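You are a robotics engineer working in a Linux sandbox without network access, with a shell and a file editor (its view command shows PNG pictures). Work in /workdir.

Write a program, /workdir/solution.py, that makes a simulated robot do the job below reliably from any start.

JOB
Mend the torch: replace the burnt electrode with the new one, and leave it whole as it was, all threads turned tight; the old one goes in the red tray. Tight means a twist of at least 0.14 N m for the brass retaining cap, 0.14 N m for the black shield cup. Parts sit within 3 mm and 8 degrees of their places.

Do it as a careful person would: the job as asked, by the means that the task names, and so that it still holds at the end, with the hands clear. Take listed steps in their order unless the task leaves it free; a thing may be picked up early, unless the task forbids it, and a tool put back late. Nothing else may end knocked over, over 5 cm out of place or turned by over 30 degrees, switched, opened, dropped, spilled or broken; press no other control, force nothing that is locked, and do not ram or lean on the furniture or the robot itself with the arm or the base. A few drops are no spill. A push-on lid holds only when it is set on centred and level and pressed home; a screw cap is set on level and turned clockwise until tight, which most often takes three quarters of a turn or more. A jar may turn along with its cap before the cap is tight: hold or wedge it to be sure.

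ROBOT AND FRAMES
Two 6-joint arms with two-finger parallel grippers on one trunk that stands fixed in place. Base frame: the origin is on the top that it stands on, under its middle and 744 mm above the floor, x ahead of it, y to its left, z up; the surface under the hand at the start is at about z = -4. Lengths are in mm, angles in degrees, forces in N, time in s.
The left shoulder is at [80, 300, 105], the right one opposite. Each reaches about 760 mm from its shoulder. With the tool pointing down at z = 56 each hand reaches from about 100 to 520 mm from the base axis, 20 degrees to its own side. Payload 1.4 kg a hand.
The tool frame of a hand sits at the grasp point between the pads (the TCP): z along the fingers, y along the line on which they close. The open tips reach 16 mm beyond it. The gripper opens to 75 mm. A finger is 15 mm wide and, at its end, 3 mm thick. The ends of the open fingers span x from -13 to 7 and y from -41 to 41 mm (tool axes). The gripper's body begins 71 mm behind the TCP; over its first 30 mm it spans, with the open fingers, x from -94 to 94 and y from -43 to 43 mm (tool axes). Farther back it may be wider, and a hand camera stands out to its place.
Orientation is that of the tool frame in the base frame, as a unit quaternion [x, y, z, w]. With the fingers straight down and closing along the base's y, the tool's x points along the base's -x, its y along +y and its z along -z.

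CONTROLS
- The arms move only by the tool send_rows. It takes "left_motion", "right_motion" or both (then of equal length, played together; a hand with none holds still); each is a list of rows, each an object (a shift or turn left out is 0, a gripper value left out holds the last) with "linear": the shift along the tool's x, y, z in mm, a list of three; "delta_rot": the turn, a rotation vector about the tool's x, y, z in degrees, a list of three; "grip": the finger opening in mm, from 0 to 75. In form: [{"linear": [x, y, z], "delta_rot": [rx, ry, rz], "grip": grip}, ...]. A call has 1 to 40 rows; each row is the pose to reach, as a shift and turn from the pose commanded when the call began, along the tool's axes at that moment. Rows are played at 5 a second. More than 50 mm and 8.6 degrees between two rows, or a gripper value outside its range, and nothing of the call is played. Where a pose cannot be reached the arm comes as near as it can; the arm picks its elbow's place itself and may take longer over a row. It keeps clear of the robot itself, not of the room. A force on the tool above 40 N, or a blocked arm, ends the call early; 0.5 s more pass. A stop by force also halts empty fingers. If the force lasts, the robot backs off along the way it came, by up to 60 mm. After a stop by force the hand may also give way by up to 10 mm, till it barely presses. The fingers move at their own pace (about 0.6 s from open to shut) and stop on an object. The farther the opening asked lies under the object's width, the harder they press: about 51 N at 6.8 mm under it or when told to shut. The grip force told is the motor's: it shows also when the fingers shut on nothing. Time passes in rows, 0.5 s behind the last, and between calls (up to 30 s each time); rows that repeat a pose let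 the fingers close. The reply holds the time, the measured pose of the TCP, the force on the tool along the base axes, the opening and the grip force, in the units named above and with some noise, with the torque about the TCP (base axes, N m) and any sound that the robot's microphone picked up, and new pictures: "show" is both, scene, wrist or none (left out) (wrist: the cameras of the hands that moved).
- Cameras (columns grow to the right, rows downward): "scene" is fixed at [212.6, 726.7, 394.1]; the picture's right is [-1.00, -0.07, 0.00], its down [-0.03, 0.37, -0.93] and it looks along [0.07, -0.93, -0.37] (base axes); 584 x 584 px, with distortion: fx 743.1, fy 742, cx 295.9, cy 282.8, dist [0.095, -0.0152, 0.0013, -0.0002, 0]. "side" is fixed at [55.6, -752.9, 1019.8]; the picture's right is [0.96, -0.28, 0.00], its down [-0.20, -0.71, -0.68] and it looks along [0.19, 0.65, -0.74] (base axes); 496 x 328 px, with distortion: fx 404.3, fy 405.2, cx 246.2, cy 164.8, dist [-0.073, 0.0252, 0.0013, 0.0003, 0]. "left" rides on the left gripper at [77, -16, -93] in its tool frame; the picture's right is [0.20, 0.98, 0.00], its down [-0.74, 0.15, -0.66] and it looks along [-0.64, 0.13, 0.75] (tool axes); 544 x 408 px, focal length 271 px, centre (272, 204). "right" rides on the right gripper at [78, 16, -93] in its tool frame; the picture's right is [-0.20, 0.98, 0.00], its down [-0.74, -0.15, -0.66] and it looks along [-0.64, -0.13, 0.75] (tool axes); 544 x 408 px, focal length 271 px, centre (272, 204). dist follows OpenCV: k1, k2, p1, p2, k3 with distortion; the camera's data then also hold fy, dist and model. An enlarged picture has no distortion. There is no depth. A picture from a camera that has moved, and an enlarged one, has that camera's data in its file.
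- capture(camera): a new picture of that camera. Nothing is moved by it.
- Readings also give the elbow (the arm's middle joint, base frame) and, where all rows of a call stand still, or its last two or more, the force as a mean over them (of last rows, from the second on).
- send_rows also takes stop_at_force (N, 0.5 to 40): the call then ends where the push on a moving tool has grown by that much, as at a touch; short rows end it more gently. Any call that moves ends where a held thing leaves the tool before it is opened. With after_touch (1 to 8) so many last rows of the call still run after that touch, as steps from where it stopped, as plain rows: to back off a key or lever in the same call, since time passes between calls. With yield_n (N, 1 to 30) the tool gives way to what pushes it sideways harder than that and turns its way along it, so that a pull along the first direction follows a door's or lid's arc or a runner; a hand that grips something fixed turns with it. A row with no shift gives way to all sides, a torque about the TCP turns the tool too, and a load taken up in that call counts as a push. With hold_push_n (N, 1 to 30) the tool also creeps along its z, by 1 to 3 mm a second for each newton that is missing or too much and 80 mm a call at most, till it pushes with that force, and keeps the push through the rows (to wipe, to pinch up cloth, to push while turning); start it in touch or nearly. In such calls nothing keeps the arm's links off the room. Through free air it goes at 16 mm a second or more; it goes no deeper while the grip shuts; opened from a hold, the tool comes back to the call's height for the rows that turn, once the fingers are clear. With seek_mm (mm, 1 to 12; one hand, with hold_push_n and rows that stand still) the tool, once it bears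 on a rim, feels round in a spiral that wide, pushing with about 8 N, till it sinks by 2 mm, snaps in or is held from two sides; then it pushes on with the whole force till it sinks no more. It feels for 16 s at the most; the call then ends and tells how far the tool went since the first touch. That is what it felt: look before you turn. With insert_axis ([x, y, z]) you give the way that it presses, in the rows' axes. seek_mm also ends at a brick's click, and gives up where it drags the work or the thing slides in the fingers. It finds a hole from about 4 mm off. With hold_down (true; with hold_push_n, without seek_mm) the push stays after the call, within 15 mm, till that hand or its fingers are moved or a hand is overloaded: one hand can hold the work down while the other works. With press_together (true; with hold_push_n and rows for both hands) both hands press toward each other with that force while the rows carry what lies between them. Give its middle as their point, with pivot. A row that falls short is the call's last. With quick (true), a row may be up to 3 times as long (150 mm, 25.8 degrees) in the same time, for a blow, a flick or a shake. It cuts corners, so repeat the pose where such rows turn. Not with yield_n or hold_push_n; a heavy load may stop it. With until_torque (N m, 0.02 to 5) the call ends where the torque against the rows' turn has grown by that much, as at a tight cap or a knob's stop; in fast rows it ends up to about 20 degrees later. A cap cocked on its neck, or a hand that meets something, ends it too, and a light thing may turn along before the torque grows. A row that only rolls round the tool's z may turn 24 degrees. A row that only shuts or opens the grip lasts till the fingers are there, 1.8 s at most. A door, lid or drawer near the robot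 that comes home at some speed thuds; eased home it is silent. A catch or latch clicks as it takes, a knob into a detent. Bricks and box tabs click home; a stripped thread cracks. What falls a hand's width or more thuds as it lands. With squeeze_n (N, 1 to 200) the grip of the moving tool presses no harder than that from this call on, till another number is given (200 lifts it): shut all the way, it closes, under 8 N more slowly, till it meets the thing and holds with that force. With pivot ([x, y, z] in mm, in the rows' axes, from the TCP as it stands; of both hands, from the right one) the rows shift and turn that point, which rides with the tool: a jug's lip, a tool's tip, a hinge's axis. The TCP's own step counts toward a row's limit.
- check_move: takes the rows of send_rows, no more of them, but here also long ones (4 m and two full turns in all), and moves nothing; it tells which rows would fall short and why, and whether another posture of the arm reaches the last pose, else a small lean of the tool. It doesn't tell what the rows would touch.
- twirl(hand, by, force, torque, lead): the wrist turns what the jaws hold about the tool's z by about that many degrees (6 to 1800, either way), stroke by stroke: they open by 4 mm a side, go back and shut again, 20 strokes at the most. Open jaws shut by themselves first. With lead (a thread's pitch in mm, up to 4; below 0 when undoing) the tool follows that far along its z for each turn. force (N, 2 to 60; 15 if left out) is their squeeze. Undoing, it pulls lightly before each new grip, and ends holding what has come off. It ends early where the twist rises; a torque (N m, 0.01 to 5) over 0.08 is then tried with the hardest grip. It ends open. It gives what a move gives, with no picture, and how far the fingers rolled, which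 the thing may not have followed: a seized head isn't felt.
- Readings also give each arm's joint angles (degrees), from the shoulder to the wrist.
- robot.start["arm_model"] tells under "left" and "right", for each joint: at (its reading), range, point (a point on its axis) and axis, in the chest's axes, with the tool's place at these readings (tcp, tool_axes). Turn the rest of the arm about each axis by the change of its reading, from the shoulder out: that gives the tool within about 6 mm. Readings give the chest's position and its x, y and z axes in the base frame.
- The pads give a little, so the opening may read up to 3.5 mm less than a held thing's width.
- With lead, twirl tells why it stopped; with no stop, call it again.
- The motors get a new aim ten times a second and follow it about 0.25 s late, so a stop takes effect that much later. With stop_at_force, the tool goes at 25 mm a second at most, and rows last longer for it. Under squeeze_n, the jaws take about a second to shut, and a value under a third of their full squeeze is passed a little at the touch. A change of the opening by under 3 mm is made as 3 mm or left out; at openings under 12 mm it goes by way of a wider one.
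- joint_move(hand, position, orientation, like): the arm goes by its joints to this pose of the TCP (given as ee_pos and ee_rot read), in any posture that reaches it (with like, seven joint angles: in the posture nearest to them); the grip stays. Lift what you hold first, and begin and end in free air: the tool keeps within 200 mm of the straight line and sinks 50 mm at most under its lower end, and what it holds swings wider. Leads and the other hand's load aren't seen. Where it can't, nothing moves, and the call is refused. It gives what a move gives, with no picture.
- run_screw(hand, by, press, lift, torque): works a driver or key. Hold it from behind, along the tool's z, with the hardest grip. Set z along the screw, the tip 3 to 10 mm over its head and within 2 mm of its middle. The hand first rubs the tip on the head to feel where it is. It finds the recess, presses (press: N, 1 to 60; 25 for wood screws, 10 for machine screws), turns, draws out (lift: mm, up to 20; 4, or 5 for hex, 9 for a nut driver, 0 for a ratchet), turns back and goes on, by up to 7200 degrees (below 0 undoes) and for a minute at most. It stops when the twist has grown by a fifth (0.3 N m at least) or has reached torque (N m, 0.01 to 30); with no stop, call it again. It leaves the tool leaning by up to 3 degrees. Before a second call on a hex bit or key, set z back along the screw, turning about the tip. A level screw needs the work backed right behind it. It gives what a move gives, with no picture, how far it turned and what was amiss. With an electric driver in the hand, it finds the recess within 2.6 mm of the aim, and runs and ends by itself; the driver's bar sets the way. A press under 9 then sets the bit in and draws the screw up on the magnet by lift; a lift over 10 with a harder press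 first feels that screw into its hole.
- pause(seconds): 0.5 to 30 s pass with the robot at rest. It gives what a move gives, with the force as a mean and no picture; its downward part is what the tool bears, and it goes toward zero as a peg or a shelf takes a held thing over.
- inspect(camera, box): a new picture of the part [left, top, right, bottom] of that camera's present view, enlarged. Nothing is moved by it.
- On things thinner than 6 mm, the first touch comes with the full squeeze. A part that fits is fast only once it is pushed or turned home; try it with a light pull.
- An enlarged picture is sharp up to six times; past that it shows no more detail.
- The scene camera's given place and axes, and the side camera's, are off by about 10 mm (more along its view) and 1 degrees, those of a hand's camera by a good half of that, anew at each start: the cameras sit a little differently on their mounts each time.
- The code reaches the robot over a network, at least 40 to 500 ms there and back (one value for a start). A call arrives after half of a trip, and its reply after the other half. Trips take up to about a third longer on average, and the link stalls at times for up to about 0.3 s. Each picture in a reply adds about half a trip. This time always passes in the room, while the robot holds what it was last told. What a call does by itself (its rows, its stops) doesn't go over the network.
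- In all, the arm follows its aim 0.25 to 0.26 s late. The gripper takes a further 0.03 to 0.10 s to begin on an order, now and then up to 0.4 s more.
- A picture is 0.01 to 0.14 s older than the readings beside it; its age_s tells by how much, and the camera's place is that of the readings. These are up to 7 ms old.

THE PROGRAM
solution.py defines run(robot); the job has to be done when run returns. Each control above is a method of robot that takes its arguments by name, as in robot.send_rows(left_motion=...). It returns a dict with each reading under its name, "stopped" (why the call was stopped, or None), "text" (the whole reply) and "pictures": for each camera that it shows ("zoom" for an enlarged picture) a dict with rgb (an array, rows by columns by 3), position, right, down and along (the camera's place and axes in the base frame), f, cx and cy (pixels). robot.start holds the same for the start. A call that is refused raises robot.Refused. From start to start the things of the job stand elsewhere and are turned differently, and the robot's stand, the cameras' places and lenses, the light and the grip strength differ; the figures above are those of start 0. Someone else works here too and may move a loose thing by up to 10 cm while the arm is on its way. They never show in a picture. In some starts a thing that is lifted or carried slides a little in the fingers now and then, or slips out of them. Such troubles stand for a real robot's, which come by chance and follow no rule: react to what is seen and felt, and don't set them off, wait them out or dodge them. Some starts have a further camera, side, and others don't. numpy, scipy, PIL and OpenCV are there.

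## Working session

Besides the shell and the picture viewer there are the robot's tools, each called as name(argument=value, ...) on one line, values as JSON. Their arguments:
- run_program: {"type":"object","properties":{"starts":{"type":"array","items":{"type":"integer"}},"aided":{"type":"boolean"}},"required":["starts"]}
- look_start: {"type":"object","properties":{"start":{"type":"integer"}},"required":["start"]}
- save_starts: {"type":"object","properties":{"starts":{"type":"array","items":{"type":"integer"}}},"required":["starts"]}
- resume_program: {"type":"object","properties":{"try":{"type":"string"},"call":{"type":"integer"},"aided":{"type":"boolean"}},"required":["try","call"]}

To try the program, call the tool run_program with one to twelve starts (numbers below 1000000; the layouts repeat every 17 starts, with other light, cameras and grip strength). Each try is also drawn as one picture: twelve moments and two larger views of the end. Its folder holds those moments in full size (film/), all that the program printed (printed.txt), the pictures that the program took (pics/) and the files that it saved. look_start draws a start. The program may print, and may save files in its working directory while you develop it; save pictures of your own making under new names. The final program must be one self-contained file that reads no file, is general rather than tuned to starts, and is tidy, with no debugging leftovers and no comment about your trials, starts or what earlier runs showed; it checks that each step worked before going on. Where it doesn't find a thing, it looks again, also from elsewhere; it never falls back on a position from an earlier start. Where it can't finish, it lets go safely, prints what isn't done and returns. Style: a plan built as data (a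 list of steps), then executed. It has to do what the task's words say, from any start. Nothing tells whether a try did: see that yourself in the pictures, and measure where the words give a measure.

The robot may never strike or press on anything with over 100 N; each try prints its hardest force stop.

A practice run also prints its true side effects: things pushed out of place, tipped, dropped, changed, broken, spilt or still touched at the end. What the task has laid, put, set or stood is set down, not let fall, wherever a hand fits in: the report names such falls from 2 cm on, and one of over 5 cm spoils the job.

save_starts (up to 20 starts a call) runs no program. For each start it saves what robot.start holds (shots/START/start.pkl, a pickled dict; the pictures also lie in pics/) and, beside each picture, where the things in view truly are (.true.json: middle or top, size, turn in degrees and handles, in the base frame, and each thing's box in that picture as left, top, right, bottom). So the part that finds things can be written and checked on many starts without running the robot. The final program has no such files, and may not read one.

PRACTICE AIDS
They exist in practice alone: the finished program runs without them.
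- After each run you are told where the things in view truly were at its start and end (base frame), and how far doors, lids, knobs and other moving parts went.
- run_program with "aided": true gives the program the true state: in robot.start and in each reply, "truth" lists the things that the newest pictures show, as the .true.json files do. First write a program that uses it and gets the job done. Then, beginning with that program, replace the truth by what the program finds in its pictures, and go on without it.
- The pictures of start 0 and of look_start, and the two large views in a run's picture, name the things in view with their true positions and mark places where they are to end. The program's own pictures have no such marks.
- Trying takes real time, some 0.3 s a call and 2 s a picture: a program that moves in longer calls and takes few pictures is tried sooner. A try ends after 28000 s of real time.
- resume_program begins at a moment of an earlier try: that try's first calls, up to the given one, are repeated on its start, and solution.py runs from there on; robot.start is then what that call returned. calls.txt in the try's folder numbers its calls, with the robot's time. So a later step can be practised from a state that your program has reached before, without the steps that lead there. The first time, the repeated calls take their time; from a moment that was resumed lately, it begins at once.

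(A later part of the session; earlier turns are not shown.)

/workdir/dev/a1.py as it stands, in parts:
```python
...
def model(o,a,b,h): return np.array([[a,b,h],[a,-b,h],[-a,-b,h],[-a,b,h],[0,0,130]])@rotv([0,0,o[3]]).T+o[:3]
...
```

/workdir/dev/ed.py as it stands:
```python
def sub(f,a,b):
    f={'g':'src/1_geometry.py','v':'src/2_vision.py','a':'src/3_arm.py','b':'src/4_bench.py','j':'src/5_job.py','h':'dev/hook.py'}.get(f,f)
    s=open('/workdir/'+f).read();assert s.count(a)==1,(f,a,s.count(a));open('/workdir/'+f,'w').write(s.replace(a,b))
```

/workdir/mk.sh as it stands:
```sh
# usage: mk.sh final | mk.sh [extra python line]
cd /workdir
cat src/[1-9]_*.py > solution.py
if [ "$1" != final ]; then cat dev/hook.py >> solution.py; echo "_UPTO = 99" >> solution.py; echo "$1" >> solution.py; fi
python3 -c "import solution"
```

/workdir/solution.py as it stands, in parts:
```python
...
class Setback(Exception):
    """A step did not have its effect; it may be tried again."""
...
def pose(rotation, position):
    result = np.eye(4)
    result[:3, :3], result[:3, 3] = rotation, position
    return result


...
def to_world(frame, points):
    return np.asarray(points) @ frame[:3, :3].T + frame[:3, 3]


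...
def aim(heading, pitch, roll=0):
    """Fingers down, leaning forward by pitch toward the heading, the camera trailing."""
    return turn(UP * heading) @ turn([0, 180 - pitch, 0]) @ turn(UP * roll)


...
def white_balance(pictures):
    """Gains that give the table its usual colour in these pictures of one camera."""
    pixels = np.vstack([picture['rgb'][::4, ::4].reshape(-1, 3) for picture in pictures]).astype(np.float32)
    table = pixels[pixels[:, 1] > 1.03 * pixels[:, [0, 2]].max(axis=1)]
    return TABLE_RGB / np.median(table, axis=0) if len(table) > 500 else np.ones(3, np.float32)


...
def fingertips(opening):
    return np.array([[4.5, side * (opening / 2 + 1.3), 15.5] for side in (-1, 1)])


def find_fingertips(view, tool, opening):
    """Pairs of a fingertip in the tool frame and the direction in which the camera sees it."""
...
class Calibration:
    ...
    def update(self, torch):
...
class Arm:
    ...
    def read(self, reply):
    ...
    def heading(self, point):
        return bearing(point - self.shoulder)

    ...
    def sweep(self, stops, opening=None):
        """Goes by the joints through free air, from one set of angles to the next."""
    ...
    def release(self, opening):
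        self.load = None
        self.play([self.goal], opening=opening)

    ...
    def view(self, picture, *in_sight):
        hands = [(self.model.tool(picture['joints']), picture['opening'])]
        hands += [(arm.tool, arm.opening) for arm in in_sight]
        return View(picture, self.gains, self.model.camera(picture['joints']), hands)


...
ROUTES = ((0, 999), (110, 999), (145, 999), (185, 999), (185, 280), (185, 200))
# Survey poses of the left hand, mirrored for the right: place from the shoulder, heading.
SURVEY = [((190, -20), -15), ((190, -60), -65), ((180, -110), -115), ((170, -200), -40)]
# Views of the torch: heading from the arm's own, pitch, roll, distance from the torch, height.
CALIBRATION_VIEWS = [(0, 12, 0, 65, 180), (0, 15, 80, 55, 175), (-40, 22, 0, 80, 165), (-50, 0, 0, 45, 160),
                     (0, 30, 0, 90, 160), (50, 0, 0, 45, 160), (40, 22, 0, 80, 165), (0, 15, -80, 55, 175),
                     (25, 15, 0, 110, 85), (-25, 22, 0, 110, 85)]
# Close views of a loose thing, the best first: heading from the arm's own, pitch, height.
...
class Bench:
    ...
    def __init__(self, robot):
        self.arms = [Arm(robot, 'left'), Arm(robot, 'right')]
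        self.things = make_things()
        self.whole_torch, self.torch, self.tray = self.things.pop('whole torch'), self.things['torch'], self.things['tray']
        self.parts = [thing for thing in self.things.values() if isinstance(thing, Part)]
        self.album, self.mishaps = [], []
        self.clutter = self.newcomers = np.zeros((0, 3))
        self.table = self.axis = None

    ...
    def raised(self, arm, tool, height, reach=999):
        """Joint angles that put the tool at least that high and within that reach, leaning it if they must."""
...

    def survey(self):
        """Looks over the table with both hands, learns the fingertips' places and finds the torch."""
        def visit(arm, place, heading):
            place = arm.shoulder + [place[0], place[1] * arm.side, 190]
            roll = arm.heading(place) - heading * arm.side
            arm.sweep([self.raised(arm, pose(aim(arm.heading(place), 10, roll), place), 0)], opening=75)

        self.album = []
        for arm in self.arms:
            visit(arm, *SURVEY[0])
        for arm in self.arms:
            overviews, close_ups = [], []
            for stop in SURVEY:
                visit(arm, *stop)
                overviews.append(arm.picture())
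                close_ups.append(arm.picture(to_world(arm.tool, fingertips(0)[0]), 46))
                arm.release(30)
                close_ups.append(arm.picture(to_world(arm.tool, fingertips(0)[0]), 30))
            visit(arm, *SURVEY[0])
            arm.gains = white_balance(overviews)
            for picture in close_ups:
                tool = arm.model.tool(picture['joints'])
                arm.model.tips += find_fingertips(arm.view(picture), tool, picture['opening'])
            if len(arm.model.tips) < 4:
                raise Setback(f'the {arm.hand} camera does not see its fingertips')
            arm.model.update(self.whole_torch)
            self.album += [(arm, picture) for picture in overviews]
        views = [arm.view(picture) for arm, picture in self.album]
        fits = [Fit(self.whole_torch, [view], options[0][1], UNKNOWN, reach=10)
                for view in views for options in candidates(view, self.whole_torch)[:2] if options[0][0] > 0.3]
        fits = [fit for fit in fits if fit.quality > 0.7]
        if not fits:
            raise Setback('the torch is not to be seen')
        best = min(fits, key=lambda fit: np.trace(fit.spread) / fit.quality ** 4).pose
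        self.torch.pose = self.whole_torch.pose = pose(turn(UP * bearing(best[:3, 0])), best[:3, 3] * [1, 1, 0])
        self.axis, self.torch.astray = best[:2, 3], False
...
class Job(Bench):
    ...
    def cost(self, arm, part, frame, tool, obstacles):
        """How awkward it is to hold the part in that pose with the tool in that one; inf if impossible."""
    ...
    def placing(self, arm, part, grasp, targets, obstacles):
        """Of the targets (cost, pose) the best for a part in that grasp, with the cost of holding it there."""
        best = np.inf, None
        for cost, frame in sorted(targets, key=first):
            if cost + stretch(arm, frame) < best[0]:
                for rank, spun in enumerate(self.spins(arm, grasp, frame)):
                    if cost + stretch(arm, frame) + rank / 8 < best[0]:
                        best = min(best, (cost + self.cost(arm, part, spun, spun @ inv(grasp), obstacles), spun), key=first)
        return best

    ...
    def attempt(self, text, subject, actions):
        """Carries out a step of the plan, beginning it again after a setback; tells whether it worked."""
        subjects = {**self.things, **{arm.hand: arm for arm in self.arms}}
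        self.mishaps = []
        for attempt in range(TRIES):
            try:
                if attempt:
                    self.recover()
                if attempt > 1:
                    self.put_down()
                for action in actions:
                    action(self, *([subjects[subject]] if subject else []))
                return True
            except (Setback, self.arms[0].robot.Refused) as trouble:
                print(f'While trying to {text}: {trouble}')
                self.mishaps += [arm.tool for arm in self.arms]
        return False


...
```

View /workdir/start0/pics/000_side.png

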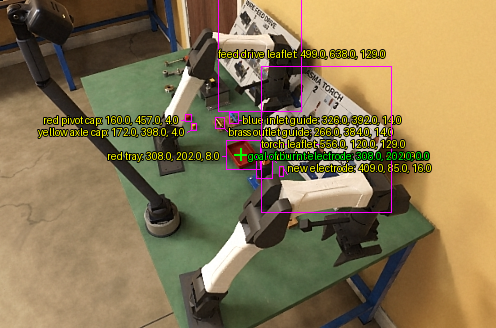

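```bash
cd /workdir && cat > dev/e.py <<'EOF'
exec(open('/workdir/dev/ed.py').read())
sub('b','''# Survey poses of the left hand, mirrored for the right: place from the shoulder, heading.
SURVEY = [((190, -20), -15), ((190, -60), -65), ((180, -110), -115), ((170, -200), -40)]
''','''# Survey poses of the left hand, mirrored for the right: place from the shoulder, heading.
SURVEY = [((190, -20), -15), ((190, -60), -65), ((180, -110), -115), ((170, -200), -40)]
# Further ones, for as long as the fingertips have too seldom been seen against the bare table.
SPARE_SURVEY = [((170, -200), -95), ((170, -200), 10), ((190, -20), 25), ((190, -20), 65), ((190, -20), -95),
                ((190, -20), 95)]
''')
sub('b','''        self.whole_torch, self.torch, self.tray = self.things.pop('whole torch'), self.things['torch'], self.things['tray']
''','''        self.whole_torch = self.things.pop('whole torch')
        self.torch, self.tray = self.things['torch'], self.things['tray']
''')
sub('b','''    def survey(self):
        """Looks over the table with both hands, learns the fingertips' places and finds the torch."""
        def visit(arm, place, heading):
            place = arm.shoulder + [place[0], place[1] * arm.side, 190]
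            roll = arm.heading(place) - heading * arm.side
            arm.sweep([self.raised(arm, pose(aim(arm.heading(place), 10, roll), place), 0)], opening=75)

        self.album = []
        for arm in self.arms:
            visit(arm, *SURVEY[0])
        for arm in self.arms:
            overviews, close_ups = [], []
            for stop in SURVEY:
                visit(arm, *stop)
                overviews.append(arm.picture())
                close_ups.append(arm.picture(to_world(arm.tool, fingertips(0)[0]), 46))
                arm.release(30)
                close_ups.append(arm.picture(to_world(arm.tool, fingertips(0)[0]), 30))
            visit(arm, *SURVEY[0])
            arm.gains = white_balance(overviews)
            for picture in close_ups:
                tool = arm.model.tool(picture['joints'])
                arm.model.tips += find_fingertips(arm.view(picture), tool, picture['opening'])
            if len(arm.model.tips) < 4:
                raise Setback(f'the {arm.hand} camera does not see its fingertips')
            arm.model.update(self.whole_torch)
            self.album += [(arm, picture) for picture in overviews]
        views = ''','''    def visit(self, arm, place, heading):
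        place = arm.shoulder + [place[0], place[1] * arm.side, 190]
        roll = arm.heading(place) - heading * arm.side
        arm.sweep([self.raised(arm, pose(aim(arm.heading(place), 10, roll), place), 0)], opening=75)

    def look_round(self, arm):
        """Takes overviews with one hand's camera and learns its colour cast and its place on the hand."""
        overviews, close_ups = [], []
        for stop in SURVEY + SPARE_SURVEY:
            if stop in SPARE_SURVEY and len(arm.model.tips) >= 7:
                break
            self.visit(arm, *stop)
            overviews.append(arm.picture())
            close_ups.append(arm.picture(to_world(arm.tool, fingertips(0)[0]), 46))
            arm.release(30)
            close_ups.append(arm.picture(to_world(arm.tool, fingertips(0)[0]), 30))
            arm.gains = white_balance(overviews)
            arm.model.tips = [tip for picture in close_ups for tip in find_fingertips(
                arm.view(picture), arm.model.tool(picture['joints']), picture['opening'])]
        self.visit(arm, *SURVEY[0])
        if len(arm.model.tips) < 3:
            raise Setback(f'the {arm.hand} camera does not see its fingertips')
        arm.model.update(self.whole_torch)
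        self.album += [(arm, picture) for picture in overviews]

    def survey(self):
        """Looks over the table with both hands and finds the torch."""
        self.album = []
        for arm in self.arms:
            self.visit(arm, *SURVEY[0])
        for arm in self.arms:
            self.look_round(arm)
        views = ''')
sub('j','''                        best = min(best, (cost + self.cost(arm, part, spun, spun @ inv(grasp), obstacles), spun), key=first)
''','''                        holding = self.cost(arm, part, spun, spun @ inv(grasp), obstacles)
                        best = min(best, (cost + holding, spun), key=first)
''')
sub('j','''except (Setback, self.arms[0].robot.Refused) as trouble''','''except (Setback, np.linalg.LinAlgError, self.arms[0].robot.Refused) as trouble''')
EOF
python3 dev/e.py && sh mk.sh final && awk 'length>120{print FILENAME": "FNR}' solution.py; grep -n -B3 -A2 '^# -----' solution.py | cut -c1-80; python3 -m pyflakes solution.py 2>&1 | head; python3 -m pycodestyle --max-line-length=120 solution.py 2>&1 | head; wc solution.py
```

```text
19-    """A step did not have its effect; it may be tried again."""
20-
21-
22:# ---------------------------------------------------------------------------
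23-
24-UP = np.array([0.0, 0.0, 1.0])
--
94-    return turn(UP * heading) @ turn([0, 180 - pitch, 0]) @ turn(UP * roll)
95-
96-
97:# ---------------------------------------------------------------------------
98-
99-class Solid:
--
275-    return min(to_world(tool, hand_blocks(opening))[..., 2].min(), to_world(
276-
277-
278:# --------------------------------------------------------------------------
279-
280-TABLE_RGB = np.array([98, 120, 81], np.float32)
--
507-                yield tip, (apex - view.centre) / view.focal
508-
509-
510:# --------------------------------------------------------------------------
511-
512-JOINTS = [0, 1, 3, 4, 5, 6]
--
778-        return View(picture, self.gains, self.model.camera(picture['joints']
779-
780-
781:# --------------------------------------------------------------------------
782-
783-CELL = 5.0
--
1114-        raise Setback(f'the {thing.name} is not to be found')
1115-
1116-
1117:# -------------------------------------------------------------------------
1118-
1119-CARRY_SQUEEZE = 25
python3.13: No module named pyflakes
python3.13: No module named pycodestyle
 1591  9415 80533 solution.py
```

run_program(starts=[58,43,44,45,46,47,48,49,50,51])

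```text
start 58: the program ran to its end; ended at 1269 s after 665 calls; force stops 0; side effects: none; picture: runs/025_start58/film.png
truly, at the start (base frame, mm): new electrode middle [225.0, 7.0, 18.0], turned -27.0 degrees; black shield cup middle [293.0, -80.0, 94.0], turned -90.0 degrees; red tray top [292.0, 70.0, 2.0], turned -90.0 degrees; blue inlet guide middle [346.0, 254.0, 16.0], turned -180.0 degrees; brass outlet guide middle [286.0, 257.0, 16.0], turned 0.0 degrees; torch leaflet middle [457.0, -161.0, 131.0], turned -89.0 degrees; feed drive leaflet middle [564.0, 462.0, 131.0], turned -90.0 degrees; yellow axle cap middle [196.0, 290.0, 6.0], turned 90.0 degrees; red pivot cap middle [196.0, 350.0, 6.0], turned 90.0 degrees; pressure roller middle [195.0, 415.0, 4.0], turned -90.0 degrees; red tray middle [292.0, 70.0, 10.0], turned -90.0 degrees; black roll knob middle [195.0, 485.0, 10.0], turned 90.0 degrees; square-bored drive roll middle [195.0, 560.0, 4.0], turned -90.0 degrees; pressure arm middle [278.0, 652.0, 18.0], turned 0.0 degrees
truly, at the end (base frame, mm): new electrode middle [293.0, -80.0, 90.0], turned -14.0 degrees; black shield cup middle [293.0, -80.0, 94.0], turned 33.0 degrees; burnt electrode middle [292.0, 67.0, 9.0], turned -176.0 degrees; red tray top [292.0, 70.0, 2.0], turned -90.0 degrees; brass outlet guide middle [286.0, 257.0, 16.0], turned 0.0 degrees; yellow axle cap middle [196.0, 290.0, 6.0], turned 90.0 degrees; red pivot cap middle [196.0, 350.0, 6.0], turned 90.0 degrees; blue inlet guide middle [346.0, 254.0, 16.0], turned -180.0 degrees; pressure roller middle [195.0, 415.0, 4.0], turned -90.0 degrees; black roll knob middle [195.0, 485.0, 10.0], turned 90.0 degrees; red tray middle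 [292.0, 70.0, 10.0], turned -90.0 degrees; square-bored drive roll middle [195.0, 560.0, 4.0], turned -90.0 degrees; torch leaflet middle [457.0, -161.0, 131.0], turned -89.0 degrees; feed drive leaflet middle [564.0, 462.0, 131.0], turned -90.0 degrees; pressure arm middle [278.0, 652.0, 18.0], turned 0.0 degrees
The torch is mended.

start 43: the program ran to its end; ended at 1520 s after 655 calls; force stops 0; side effects: none; picture: runs/025_start43/film.png
truly, at the start (base frame, mm): new electrode middle [175.0, -117.0, 16.0], turned -71.0 degrees; black shield cup middle [269.0, 8.0, 92.0], turned -82.0 degrees; red tray top [247.0, 157.0, 0.0], turned -82.0 degrees; blue inlet guide middle [274.0, 346.0, 14.0], turned -171.0 degrees; brass outlet guide middle [215.0, 341.0, 14.0], turned 9.0 degrees; red tray middle [247.0, 157.0, 8.0], turned -82.0 degrees; torch leaflet middle [482.0, -50.0, 129.0], turned -83.0 degrees; feed drive leaflet middle [460.0, 583.0, 129.0], turned -82.0 degrees; yellow axle cap middle [121.0, 360.0, 4.0], turned 98.0 degrees; red pivot cap middle [112.0, 420.0, 4.0], turned 98.0 degrees; pressure roller middle [102.0, 484.0, 2.0], turned -82.0 degrees
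truly, at the end (base frame, mm): new electrode middle [269.0, 8.0, 88.0], turned -100.0 degrees; black shield cup middle [269.0, 8.0, 92.0], turned 35.0 degrees; burnt electrode middle [253.0, 164.0, 7.0], turned -88.0 degrees; red tray top [247.0, 157.0, 0.0], turned -82.0 degrees; brass outlet guide middle [215.0, 341.0, 14.0], turned 9.0 degrees; blue inlet guide middle [274.0, 346.0, 14.0], turned -171.0 degrees; yellow axle cap middle [121.0, 360.0, 4.0], turned 98.0 degrees; red tray middle [247.0, 157.0, 8.0], turned -82.0 degrees; red pivot cap middle [112.0, 420.0, 4.0], turned 98.0 degrees; pressure roller middle [102.0, 484.0, 2.0], turned -82.0 degrees; black roll knob middle [92.0, 553.0, 8.0], turned 98.0 degrees; feed drive leaflet middle [460.0, 583.0, 129.0], turned -82.0 degrees; torch leaflet middle [482.0, -50.0, 129.0], turned -83.0 degrees
While trying to put the swirl ring on: the fingers shut to 0 mm, not on the swirl ring
The torch is mended.

start 44: the program ran to its end; ended at 1291 s after 633 calls; force stops 0; side effects: none; picture: runs/025_start44/film.png
truly, at the start (base frame, mm): new electrode middle [160.0, -95.0, 18.0], turned -61.0 degrees; black shield cup middle [243.0, -10.0, 95.0], turned -86.0 degrees; red tray top [234.0, 139.0, 2.0], turned -86.0 degrees; blue inlet guide middle [277.0, 325.0, 16.0], turned -176.0 degrees; brass outlet guide middle [217.0, 326.0, 16.0], turned 4.0 degrees; red tray middle [234.0, 139.0, 10.0], turned -86.0 degrees; feed drive leaflet middle [482.0, 546.0, 131.0], turned -86.0 degrees; torch leaflet middle [516.0, -31.0, 131.0], turned -86.0 degrees; yellow axle cap middle [125.0, 353.0, 6.0], turned 94.0 degrees; red pivot cap middle [121.0, 412.0, 6.0], turned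 94.0 degrees; black roll knob middle [112.0, 547.0, 10.0], turned 94.0 degrees
truly, at the end (base frame, mm): new electrode middle [243.0, -11.0, 90.0], turned -74.0 degrees; black shield cup middle [243.0, -10.0, 95.0], turned 27.0 degrees; burnt electrode middle [236.0, 138.0, 9.0], turned -91.0 degrees; red tray top [234.0, 139.0, 2.0], turned -86.0 degrees; brass outlet guide middle [217.0, 326.0, 16.0], turned 4.0 degrees; blue inlet guide middle [277.0, 325.0, 16.0], turned -176.0 degrees; yellow axle cap middle [125.0, 353.0, 6.0], turned 94.0 degrees; red pivot cap middle [121.0, 412.0, 6.0], turned 94.0 degrees; red tray middle [234.0, 139.0, 10.0], turned -86.0 degrees; black roll knob middle [112.0, 547.0, 10.0], turned 94.0 degrees; feed drive leaflet middle [482.0, 546.0, 131.0], turned -86.0 degrees; square-bored drive roll middle [107.0, 622.0, 4.0], turned -86.0 degrees; torch leaflet middle [516.0, -31.0, 131.0], turned -86.0 degrees
The torch is mended.

start 45: the program ran to its end; ended at 1211 s after 651 calls; force stops 0; side effects: none; picture: runs/025_start45/film.png
truly, at the start (base frame, mm): new electrode middle [264.0, -73.0, 16.0], turned 117.0 degrees; black shield cup middle [348.0, 45.0, 92.0], turned -78.0 degrees; red tray top [426.0, 86.0, 0.0], turned 108.0 degrees; blue inlet guide middle [331.0, 382.0, 14.0], turned -168.0 degrees; brass outlet guide middle [272.0, 374.0, 14.0], turned 12.0 degrees; red tray middle [426.0, 86.0, 8.0], turned 108.0 degrees; yellow axle cap middle [177.0, 387.0, 4.0], turned 102.0 degrees; torch leaflet middle [598.0, 72.0, 129.0], turned -80.0 degrees; red pivot cap middle [164.0, 445.0, 4.0], turned 102.0 degrees; feed drive leaflet middle [501.0, 631.0, 129.0], turned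 -78.0 degrees; pressure roller middle [151.0, 509.0, 2.0], turned -78.0 degrees
truly, at the end (base frame, mm): new electrode middle [348.0, 45.0, 88.0], turned 118.0 degrees; black shield cup middle [348.0, 45.0, 92.0], turned 41.0 degrees; burnt electrode middle [420.0, 86.0, 6.0], turned 5.0 degrees; red tray top [426.0, 86.0, 0.0], turned 108.0 degrees; brass outlet guide middle [272.0, 374.0, 14.0], turned 12.0 degrees; yellow axle cap middle [177.0, 387.0, 4.0], turned 102.0 degrees; blue inlet guide middle [331.0, 382.0, 14.0], turned -168.0 degrees; red pivot cap middle [164.0, 445.0, 4.0], turned 102.0 degrees; pressure roller middle [151.0, 509.0, 2.0], turned -78.0 degrees; black roll knob middle [136.0, 577.0, 8.0], turned 102.0 degrees; square-bored drive roll middle [120.0, 651.0, 2.0], turned -78.0 degrees; red tray middle [426.0, 86.0, 8.0], turned 108.0 degrees; feed drive leaflet middle [501.0, 631.0, 129.0], turned -78.0 degrees
The torch is mended.

start 46: the program ran to its end; ended at 1208 s after 648 calls; force stops 0; side effects: none; picture: runs/025_start46/film.png
truly, at the start (base frame, mm): new electrode middle [424.0, -98.0, 17.0], turned -86.0 degrees; black shield cup middle [314.0, -30.0, 93.0], turned -78.0 degrees; red tray top [283.0, 117.0, 1.0], turned -78.0 degrees; blue inlet guide middle [300.0, 307.0, 15.0], turned -168.0 degrees; red tray middle [283.0, 117.0, 9.0], turned -78.0 degrees; feed drive leaflet middle [473.0, 554.0, 129.0], turned -78.0 degrees; torch leaflet middle [570.0, -80.0, 129.0], turned -84.0 degrees; yellow axle cap middle [146.0, 313.0, 5.0], turned 102.0 degrees; red pivot cap middle [134.0, 372.0, 5.0], turned 102.0 degrees; pressure roller middle [121.0, 435.0, 3.0], turned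 -78.0 degrees; black roll knob middle [107.0, 504.0, 9.0], turned 102.0 degrees
truly, at the end (base frame, mm): new electrode middle [314.0, -30.0, 89.0], turned -114.0 degrees; black shield cup middle [314.0, -30.0, 93.0], turned 39.0 degrees; burnt electrode middle [286.0, 115.0, 7.0], turned -90.0 degrees; red tray top [283.0, 117.0, 1.0], turned -78.0 degrees; brass outlet guide middle [241.0, 299.0, 15.0], turned 12.0 degrees; blue inlet guide middle [300.0, 307.0, 15.0], turned -168.0 degrees; yellow axle cap middle [146.0, 313.0, 5.0], turned 102.0 degrees; red pivot cap middle [134.0, 372.0, 5.0], turned 102.0 degrees; pressure roller middle [121.0, 435.0, 3.0], turned -78.0 degrees; red tray middle [283.0, 117.0, 9.0], turned -78.0 degrees; black roll knob middle [107.0, 504.0, 9.0], turned 102.0 degrees; feed drive leaflet middle [473.0, 554.0, 129.0], turned -78.0 degrees; torch leaflet middle [570.0, -80.0, 129.0], turned -84.0 degrees
The torch is mended.

start 47: the program ran to its end; ended at 1418 s after 676 calls; force stops 0; side effects: none; picture: runs/025_start47/film.png
truly, at the start (base frame, mm): new electrode middle [165.0, -18.0, 14.0], turned 56.0 degrees; black shield cup middle [275.0, -42.0, 91.0], turned -87.0 degrees; red tray top [268.0, 108.0, -2.0], turned -87.0 degrees; blue inlet guide middle [314.0, 293.0, 12.0], turned -177.0 degrees; brass outlet guide middle [254.0, 295.0, 12.0], turned 3.0 degrees; feed drive leaflet middle [522.0, 511.0, 127.0], turned -87.0 degrees; torch leaflet middle [513.0, -69.0, 127.0], turned -83.0 degrees; red tray middle [268.0, 108.0, 6.0], turned -87.0 degrees; yellow axle cap middle [162.0, 323.0, 2.0], turned 93.0 degrees; red pivot cap middle [159.0, 383.0, 2.0], turned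 93.0 degrees; pressure roller middle [156.0, 448.0, 0.0], turned -87.0 degrees; black roll knob middle [153.0, 518.0, 6.0], turned 93.0 degrees; pressure arm middle [228.0, 689.0, 14.0], turned 3.0 degrees
truly, at the end (base frame, mm): new electrode middle [275.0, -42.0, 86.0], turned 50.0 degrees; black shield cup middle [275.0, -42.0, 91.0], turned 35.0 degrees; burnt electrode middle [272.0, 109.0, 5.0], turned -85.0 degrees; red tray top [268.0, 108.0, -2.0], turned -87.0 degrees; brass outlet guide middle [254.0, 295.0, 12.0], turned 3.0 degrees; blue inlet guide middle [314.0, 293.0, 12.0], turned -177.0 degrees; yellow axle cap middle [162.0, 323.0, 2.0], turned 93.0 degrees; red pivot cap middle [159.0, 383.0, 2.0], turned 93.0 degrees; pressure roller middle [156.0, 448.0, 0.0], turned -87.0 degrees; red tray middle [268.0, 108.0, 6.0], turned -87.0 degrees; black roll knob middle [153.0, 518.0, 6.0], turned 93.0 degrees; feed drive leaflet middle [522.0, 511.0, 127.0], turned -87.0 degrees; torch leaflet middle [513.0, -69.0, 127.0], turned -83.0 degrees; pressure arm middle [228.0, 689.0, 14.0], turned 3.0 degrees
While trying to screw the retaining cap on: the fingers shut to 0 mm, not on the retaining cap
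The torch is mended.

start 48: the program ran to its end; ended at 1316 s after 653 calls; force stops 0; side effects: none; picture: runs/025_start48/film.png
truly, at the start (base frame, mm): new electrode middle [108.0, -45.0, 15.0], turned 85.0 degrees; black shield cup middle [241.0, -86.0, 91.0], turned -94.0 degrees; red tray top [251.0, 63.0, -1.0], turned -94.0 degrees; blue inlet guide middle [318.0, 242.0, 13.0], turned 176.0 degrees; brass outlet guide middle [259.0, 250.0, 13.0], turned -4.0 degrees; feed drive leaflet middle [551.0, 434.0, 128.0], turned -94.0 degrees; yellow axle cap middle [171.0, 289.0, 3.0], turned 86.0 degrees; red pivot cap middle [175.0, 349.0, 3.0], turned 86.0 degrees; torch leaflet middle [457.0, -86.0, 128.0], turned -90.0 degrees; pressure roller middle [180.0, 414.0, 1.0], turned -94.0 degrees; red tray middle [251.0, 63.0, 7.0], turned -94.0 degrees; black roll knob middle [184.0, 484.0, 7.0], turned 86.0 degrees; pressure arm middle [279.0, 645.0, 15.0], turned -4.0 degrees
truly, at the end (base frame, mm): new electrode middle [240.0, -87.0, 87.0], turned 56.0 degrees; black shield cup middle [241.0, -86.0, 91.0], turned 22.0 degrees; burnt electrode middle [250.0, 56.0, 6.0], turned -178.0 degrees; red tray top [251.0, 63.0, -1.0], turned -94.0 degrees; brass outlet guide middle [259.0, 250.0, 13.0], turned -4.0 degrees; yellow axle cap middle [171.0, 289.0, 3.0], turned 86.0 degrees; blue inlet guide middle [318.0, 242.0, 13.0], turned 176.0 degrees; red pivot cap middle [175.0, 349.0, 3.0], turned 86.0 degrees; pressure roller middle [180.0, 414.0, 1.0], turned -94.0 degrees; black roll knob middle [184.0, 484.0, 7.0], turned 86.0 degrees; red tray middle [251.0, 63.0, 7.0], turned -94.0 degrees; feed drive leaflet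 middle [551.0, 434.0, 128.0], turned -94.0 degrees; torch leaflet middle [457.0, -86.0, 128.0], turned -90.0 degrees; pressure arm middle [279.0, 645.0, 15.0], turned -4.0 degrees
The torch is mended.

start 49: the program ran to its end; ended at 1266 s after 653 calls; force stops 0; side effects: none; picture: runs/025_start49/film.png
truly, at the start (base frame, mm): new electrode middle [98.0, -53.0, 11.0], turned 37.0 degrees; black shield cup middle [165.0, -38.0, 87.0], turned -101.0 degrees; red tray top [194.0, 109.0, -5.0], turned -101.0 degrees; blue inlet guide middle [283.0, 278.0, 9.0], turned 169.0 degrees; feed drive leaflet middle [538.0, 438.0, 123.0], turned -101.0 degrees; brass outlet guide middle [225.0, 293.0, 9.0], turned -11.0 degrees; torch leaflet middle [396.0, -109.0, 123.0], turned -85.0 degrees; yellow axle cap middle [143.0, 343.0, -1.0], turned 79.0 degrees; red pivot cap middle [155.0, 402.0, -1.0], turned 79.0 degrees; red tray middle [194.0, 109.0, 3.0], turned -101.0 degrees; pressure roller middle [167.0, 466.0, -3.0], turned -101.0 degrees; black roll knob middle [181.0, 534.0, 3.0], turned 79.0 degrees; square-bored drive roll middle [195.0, 608.0, -3.0], turned -101.0 degrees; pressure arm middle [295.0, 682.0, 10.0], turned -11.0 degrees
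truly, at the end (base frame, mm): new electrode middle [165.0, -39.0, 83.0], turned 24.0 degrees; black shield cup middle [165.0, -38.0, 87.0], turned 18.0 degrees; burnt electrode middle [187.0, 108.0, 1.0], turned 93.0 degrees; red tray top [194.0, 109.0, -5.0], turned -101.0 degrees; brass outlet guide middle [225.0, 293.0, 9.0], turned -11.0 degrees; blue inlet guide middle [283.0, 278.0, 9.0], turned 169.0 degrees; yellow axle cap middle [143.0, 343.0, -1.0], turned 79.0 degrees; red pivot cap middle [155.0, 402.0, -1.0], turned 79.0 degrees; pressure roller middle [167.0, 466.0, -3.0], turned -101.0 degrees; red tray middle [194.0, 109.0, 3.0], turned -101.0 degrees; torch leaflet middle [396.0, -109.0, 123.0], turned -85.0 degrees; black roll knob middle [181.0, 534.0, 3.0], turned 79.0 degrees; feed drive leaflet middle [538.0, 438.0, 123.0], turned -101.0 degrees; square-bored drive roll middle [195.0, 608.0, -3.0], turned -101.0 degrees; pressure arm middle [295.0, 682.0, 10.0], turned -11.0 degrees
The torch is mended.

start 50: the program ran to its end; ended at 1389 s after 649 calls; force stops 0; side effects: none; picture: runs/025_start50/film.png
truly, at the start (base frame, mm): new electrode middle [227.0, -193.0, 15.0], turned -11.0 degrees; black shield cup middle [296.0, -118.0, 91.0], turned -105.0 degrees; brass outlet guide middle [379.0, 209.0, 13.0], turned -15.0 degrees; red pivot cap middle [316.0, 322.0, 3.0], turned 75.0 degrees; torch leaflet middle [462.0, -286.0, 127.0], turned -115.0 degrees; blue inlet guide middle [436.0, 190.0, 13.0], turned 165.0 degrees; yellow axle cap middle [300.0, 264.0, 3.0], turned 75.0 degrees; pressure roller middle [333.0, 385.0, 1.0], turned -105.0 degrees; black roll knob middle [351.0, 452.0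, 7.0], turned 75.0 degrees; square-bored drive roll middle [370.0, 525.0, 1.0], turned -105.0 degrees; feed drive leaflet middle [700.0, 333.0, 127.0], turned -105.0 degrees; red tray middle [335.0, 27.0, 7.0], turned -105.0 degrees; pressure arm middle [474.0, 592.0, 14.0], turned -15.0 degrees; orange-knobbed tensioner middle [515.0, 667.0, 5.0], turned -105.0 degrees
truly, at the end (base frame, mm): new electrode middle [297.0, -118.0, 87.0], turned 40.0 degrees; black shield cup middle [296.0, -118.0, 91.0], turned -6.0 degrees; burnt electrode middle [329.0, 26.0, 5.0], turned 65.0 degrees; red tray top [335.0, 27.0, -1.0], turned -105.0 degrees; yellow axle cap middle [300.0, 264.0, 3.0], turned 75.0 degrees; red pivot cap middle [316.0, 322.0, 3.0], turned 75.0 degrees; pressure roller middle [333.0, 385.0, 1.0], turned -105.0 degrees; brass outlet guide middle [379.0, 209.0, 13.0], turned -15.0 degrees; torch leaflet middle [462.0, -286.0, 127.0], turned -115.0 degrees; blue inlet guide middle [436.0, 190.0, 13.0], turned 165.0 degrees; red tray middle [335.0, 27.0, 7.0], turned -105.0 degrees; pressure arm middle [474.0, 592.0, 14.0], turned -15.0 degrees
While trying to calibrate the left arm: the left camera has too few good views of the torch
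The torch is mended.

start 51: the program ran to its end; ended at 1278 s after 672 calls; force stops 0; side effects: none; picture: runs/025_start51/film.png
truly, at the start (base frame, mm): new electrode middle [409.0, 85.0, 17.0], turned -2.0 degrees; black shield cup middle [338.0, 55.0, 93.0], turned -79.0 degrees; red tray top [308.0, 202.0, 1.0], turned -79.0 degrees; blue inlet guide middle [326.0, 392.0, 15.0], turned -168.0 degrees; red tray middle [308.0, 202.0, 9.0], turned -79.0 degrees; brass outlet guide middle [266.0, 384.0, 15.0], turned 12.0 degrees; torch leaflet middle [556.0, 120.0, 130.0], turned -74.0 degrees; yellow axle cap middle [172.0, 398.0, 5.0], turned 101.0 degrees; red pivot cap middle [160.0, 457.0, 5.0], turned 101.0 degrees; feed drive leaflet middle [499.0, 638.0, 130.0], turned -79.0 degrees
truly, at the end (base frame, mm): new electrode middle [338.0, 55.0, 89.0], turned 32.0 degrees; black shield cup middle [338.0, 55.0, 93.0], turned 39.0 degrees; burnt electrode middle [312.0, 201.0, 8.0], turned -91.0 degrees; red tray top [308.0, 202.0, 1.0], turned -79.0 degrees; brass outlet guide middle [266.0, 384.0, 15.0], turned 12.0 degrees; blue inlet guide middle [326.0, 392.0, 15.0], turned -168.0 degrees; yellow axle cap middle [172.0, 398.0, 5.0], turned 101.0 degrees; red pivot cap middle [160.0, 457.0, 5.0], turned 101.0 degrees; red tray middle [308.0, 202.0, 9.0], turned -79.0 degrees; square-bored drive roll middle [118.0, 663.0, 3.0], turned -79.0 degrees; feed drive leaflet middle [499.0, 638.0, 130.0], turned -79.0 degrees; torch leaflet middle [556.0, 120.0, 130.0], turned -74.0 degrees
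While trying to take the retaining cap off: the retaining cap has slipped out of the fingers
The torch is mended.
```

View /workdir/runs/025_start51/film.png

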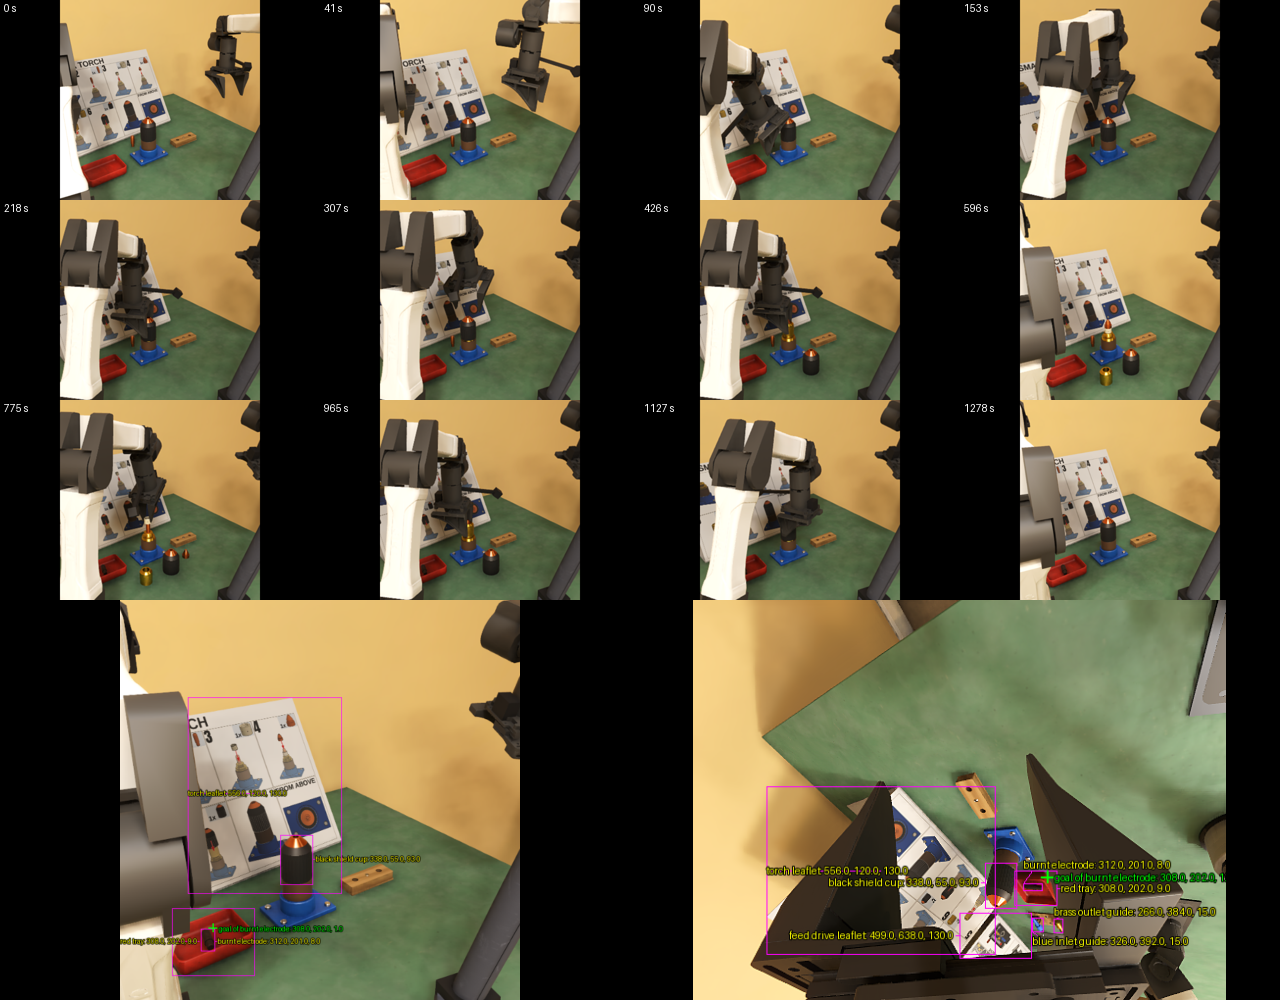

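```bash
cd /workdir; ls runs/025_start50; tail -25 runs/025_start50/calls.txt | cut -c1-170; grep -h wrench runs/024_start3[3-7]/log.txt | cut -c1-260
```

```text
calls.txt
film
film.png
pics
printed.txt
solution.py
625 1340.5 s send_rows
626 1341.9 s send_rows
627 1343.3 s send_rows
628 1344.7 s send_rows
629 1346.3 s send_rows
630 1349.2 s send_rows
631 1351.6 s send_rows
632 1351.9 s inspect
633 1352.5 s inspect
634 1357.4 s send_rows
635 1361.3 s send_rows
636 1361.5 s capture
637 1364.3 s send_rows
638 1364.6 s inspect
639 1368.0 s send_rows
640 1368.3 s inspect
641 1372.1 s send_rows
642 1372.4 s capture
643 1376.5 s send_rows
644 1376.8 s inspect
645 1380.1 s send_rows
646 1380.4 s inspect
647 1383.0 s send_rows
648 1385.0 s send_rows
649 1389.1 s send_rows
[503 1026s]   wrench True 0.02 [-0.01, -0.02, -0.11, 0.1, 0.19, 0.18, 0.2, 0.17, 0.22, 0.19, 0.24, 0.18, 0.19, 0.22, 0.21, 0.2, 0.26, 0.35, 0.42]
[598 1243s]   wrench True 0.03 [0.02, 0.05, 0.2, 0.25, 0.25, 0.21, 0.28, 0.26, 0.28, 0.38, 0.67]
[535 1039s]   wrench True 0.01 [0.01, 0.03, 0.14, 0.11, 0.2, 0.17, 0.19, 0.21, 0.21, 0.22, 0.25, 0.2, 0.24, 0.18, 0.18, 0.26, 0.22, 0.43, 0.42]
[634 1255s]   wrench True 0.03 [-0.04, 0.01, -0.07, 0.13, 0.07, 0.17, 0.22, 0.21, 0.23, 0.19, 0.27, 0.2, 0.22, 0.25, 0.19, 0.21, 0.26, 0.5]
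[539 1235s]   wrench True 0.03 [0.04, -0.11, -0.07, 0.21, 0.02, 0.05, 0.01, 0.0, 0.1, 0.16, 0.22, 0.21, 0.2, 0.2, 0.2, 0.23, 0.22, 0.17, 0.33, 0.5]
[637 1476s]   wrench True 0.03 [-0.02, -0.02, 0.01, -0.21, 0.12, 0.17, 0.09, 0.09, 0.26, 0.3, 0.25, 0.2, 0.31, 0.18, 0.41, 0.49]
[510 952s]   wrench True 0.04 [-0.03, -0.08, 0.02, 0.13, 0.17, 0.17, 0.21, 0.21, 0.19, 0.2, 0.18, 0.19, 0.2, 0.23, 0.27, 0.32, 0.42, 0.44]
[616 1157s]   wrench True 0.02 [-0.02, 0.01, 0.0, -0.04, 0.18, 0.19, 0.17, 0.22, 0.25, 0.19, 0.19, 0.25, 0.21, 0.25, 0.23, 0.19, 0.25, 0.16, 0.22, 0.15, 0.13, 0.16, 0.28, 0.22, 0.39, 0.59]
[513 964s]   wrench True 0.02 [0.0, 0.01, 0.1, 0.23, 0.2, 0.19, 0.21, 0.22, 0.2, 0.24, 0.19, 0.19, 0.24, 0.22, 0.35, 0.3, 0.4, 0.35]
[613 1162s]   wrench True 0.04 [-0.03, -0.01, 0.03, 0.16, 0.21, 0.16, 0.25, 0.23, 0.2, 0.26, 0.23, 0.21, 0.21, 0.22, 0.28, 0.41, 0.56]
```

```bash
cd /workdir && grep -H 'wrench False' runs/*/log.txt | cut -c1-230 | tail -12; echo; grep -h -E 'stroke|wrench' runs/024_start33/log.txt | cut -c1-150 | tail -30; sed -n 80,140p dev/hook.py
```

```text
runs/012_start12/log.txt:[487 934s]   wrench False [0.02, 0.04, 0.14, 0.24, 0.21, 0.21, 0.17, 0.23, 0.26, 0.24, 0.27, 0.23, 0.13, 0.24, 0.3, 0.36]
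runs/012_start12/log.txt:[603 1166s]   wrench False [0.02, -0.04, 0.13, 0.17, 0.15, 0.16, 0.17, 0.23, 0.27, 0.28, 0.16, 0.23, 0.17, 0.24, 0.23, 0.3]

[97 178s]   stroke True roll -100.00 z 96.96 F [-0.4 -2.2  0.5] M 0.00 w 45.80
[104 200s]   stroke True roll -100.00 z 96.63 F [3.9 2.3 2.3] M -0.07 w 46.70
[111 222s]   stroke True roll -100.00 z 96.87 F [3.4 1.6 1.8] M 0.00 w 46.70
[118 244s]   stroke True roll -100.00 z 96.94 F [ 0.1  0.7 -0.1] M -0.04 w 45.50
[125 266s]   stroke True roll -100.00 z 96.69 F [1.2 0.  0. ] M -0.02 w 46.70
[132 288s]   stroke True roll -100.00 z 96.42 F [1.8 1.8 1.1] M -0.02 w 46.50
[172 370s]   stroke True roll -100.02 z 101.10 F [3.1 0.9 2.2] M -0.01 w 32.90
[179 392s]   stroke True roll -100.02 z 100.08 F [1.9 0.2 1.6] M -0.04 w 33.60
[186 414s]   stroke True roll -100.02 z 100.46 F [-2.8 -2.8 -0.5] M -0.03 w 33.40
[193 436s]   stroke True roll -100.02 z 100.45 F [2.1 1.4 2. ] M -0.04 w 32.90
[200 458s]   stroke True roll -100.02 z 100.07 F [0.9 0.9 0.8] M -0.04 w 33.80
[207 480s]   stroke True roll -100.02 z 99.97 F [-0.1 -0.7 -1.1] M 0.00 w 33.40
[457 897s]   stroke True roll 99.96 z 98.55 F [1.2 0.  3.4] M 0.02 w 33.10
[462 917s]   stroke True roll 99.96 z 98.21 F [ 2.3 -0.2  2.8] M 0.02 w 33.80
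[467 937s]   stroke True roll 99.96 z 97.78 F [-1.8 -2.1  0.6] M -0.01 w 33.80
[472 956s]   stroke True roll 99.96 z 98.34 F [2.2 0.1 2.7] M 0.05 w 33.10
[477 978s]   stroke True roll 99.96 z 98.08 F [ 1.1 -0.9  3.5] M 0.06 w 34.00
[482 995s]   stroke False roll 1.30 z 98.73 F [-0.5 -0.6 -0.5] M -0.20 w 33.10
[503 1026s]   wrench True 0.02 [-0.01, -0.02, -0.11, 0.1, 0.19, 0.18, 0.2, 0.17, 0.22, 0.19, 0.24, 0.18, 0.19, 0.22, 0.21, 0.2, 0.26, 0.35, 0.42]
[560 1122s]   stroke True roll 99.96 z 94.80 F [1.4 0.  4.9] M 0.06 w 46.70
[565 1142s]   stroke True roll 99.96 z 94.45 F [1.2 0.1 0.4] M 0.03 w 47.10
[570 1164s]   stroke True roll 99.96 z 94.32 F [1.4 0.7 4.5] M -0.01 w 45.80
[575 1184s]   stroke True roll 99.96 z 94.78 F [3.2 0.4 3. ] M 0.03 w 46.90
[580 1207s]   stroke True roll 99.96 z 94.14 F [2.1 0.6 3.7] M 0.03 w 46.90
[585 1223s]   stroke False roll -4.80 z 95.28 F [-0.5  0.1  0.4] M -0.19 w 45.80
[598 1243s]   wrench True 0.03 [0.02, 0.05, 0.2, 0.25, 0.25, 0.21, 0.28, 0.26, 0.28, 0.38, 0.67]
    over = norm(part.centre[:2] - s.axis) < 20
    key = (part.name, over); done = _S.setdefault('dropped', set())
    if key in done or ('T' if over else 'L') not in _FAULT or lean(part.pose) > 20: return
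    done.add(key); R = arm.tool[:3, :3]
    if over: rot, sh = rng.normal(0, 3, 3), np.r_[rng.normal(0, 2, 2), -rng.uniform(5, 15)]
    else: rot, sh = R @ (toward(rng.uniform(0, 360)) * 25), -UP * 35
    rows = [{'linear': (R.T @ sh * k).tolist(), 'delta_rot': (R.T @ rot * k).tolist()} for k in (.25, .5, .75, 1, 1)]
    h = arm.hand + '_motion'; _L('INJECT drop', part.name, 'over torch' if over else 'over table')
    arm.robot.send_rows(**{h: rows + [{**rows[-1], 'grip': float(part.opening)}] * 4 + rows[::-1] + [{'linear': [0, 0, 0]}] * 2})
    arm.play([arm.goal], opening=0)
_wrap(Job, 'pick', _inject)
_run = run
def run(robot):
    _wrap(Job, '__init__', lambda r, s, *a: _S.__setitem__('job', s))
    def logged(text, f):
        def g(job, *a):
            _S['depth'] = 0; _L('STEP', text, '/', f.__name__, 'cpu %.0f' % _time.process_time()); _S['depth'] = 2
            r = f(job, *a)
            if a and isinstance(a[0], Arm):
                m = a[0].model; th = job.whole_torch
                res = np.array([difference(m.camera(q) @ S, th.pose, th.middle) for q, S, _ in m.sightings])
                _L('cal', len(res), 'rms*10', res.std(0) * 10, 'err', m.errors, 'tips', np.array([norm(to_local(m.true_mount, t)[:2] - u * to_local(m.true_mount, t)[2]) for t, u in m.tips]))
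            return r
        return g
    PLAN[:] = [(t, s, [logged(t, f) for f in fs]) for t, s, fs in PLAN][:_UPTO]
    try: _run(_Rob(robot))
    except Exception: _L(_tb.format_exc()); _S.setdefault('out', []).append(_tb.format_exc()[-400:])
    finally:
        j = _S['job']
        open('log.txt', 'w').write('\n'.join(_S['log']) + '\n')
        _pk.dump(dict(rec=_S['rec'], meas=_S.get('meas'), start={**robot.start, 'pictures': None}, clutter=j.clutter.astype(np.float32), table=None if j.table is None else j.table.data, poses={k: t.pose for k, t in j.things.items()}, cal=[(a.model.mount, a.model.errors, a.gains) for a in j.arms]), open('log.pkl', 'wb'))
        _bi.print('\n'.join(_S.get('out', [])[-8:]))
```

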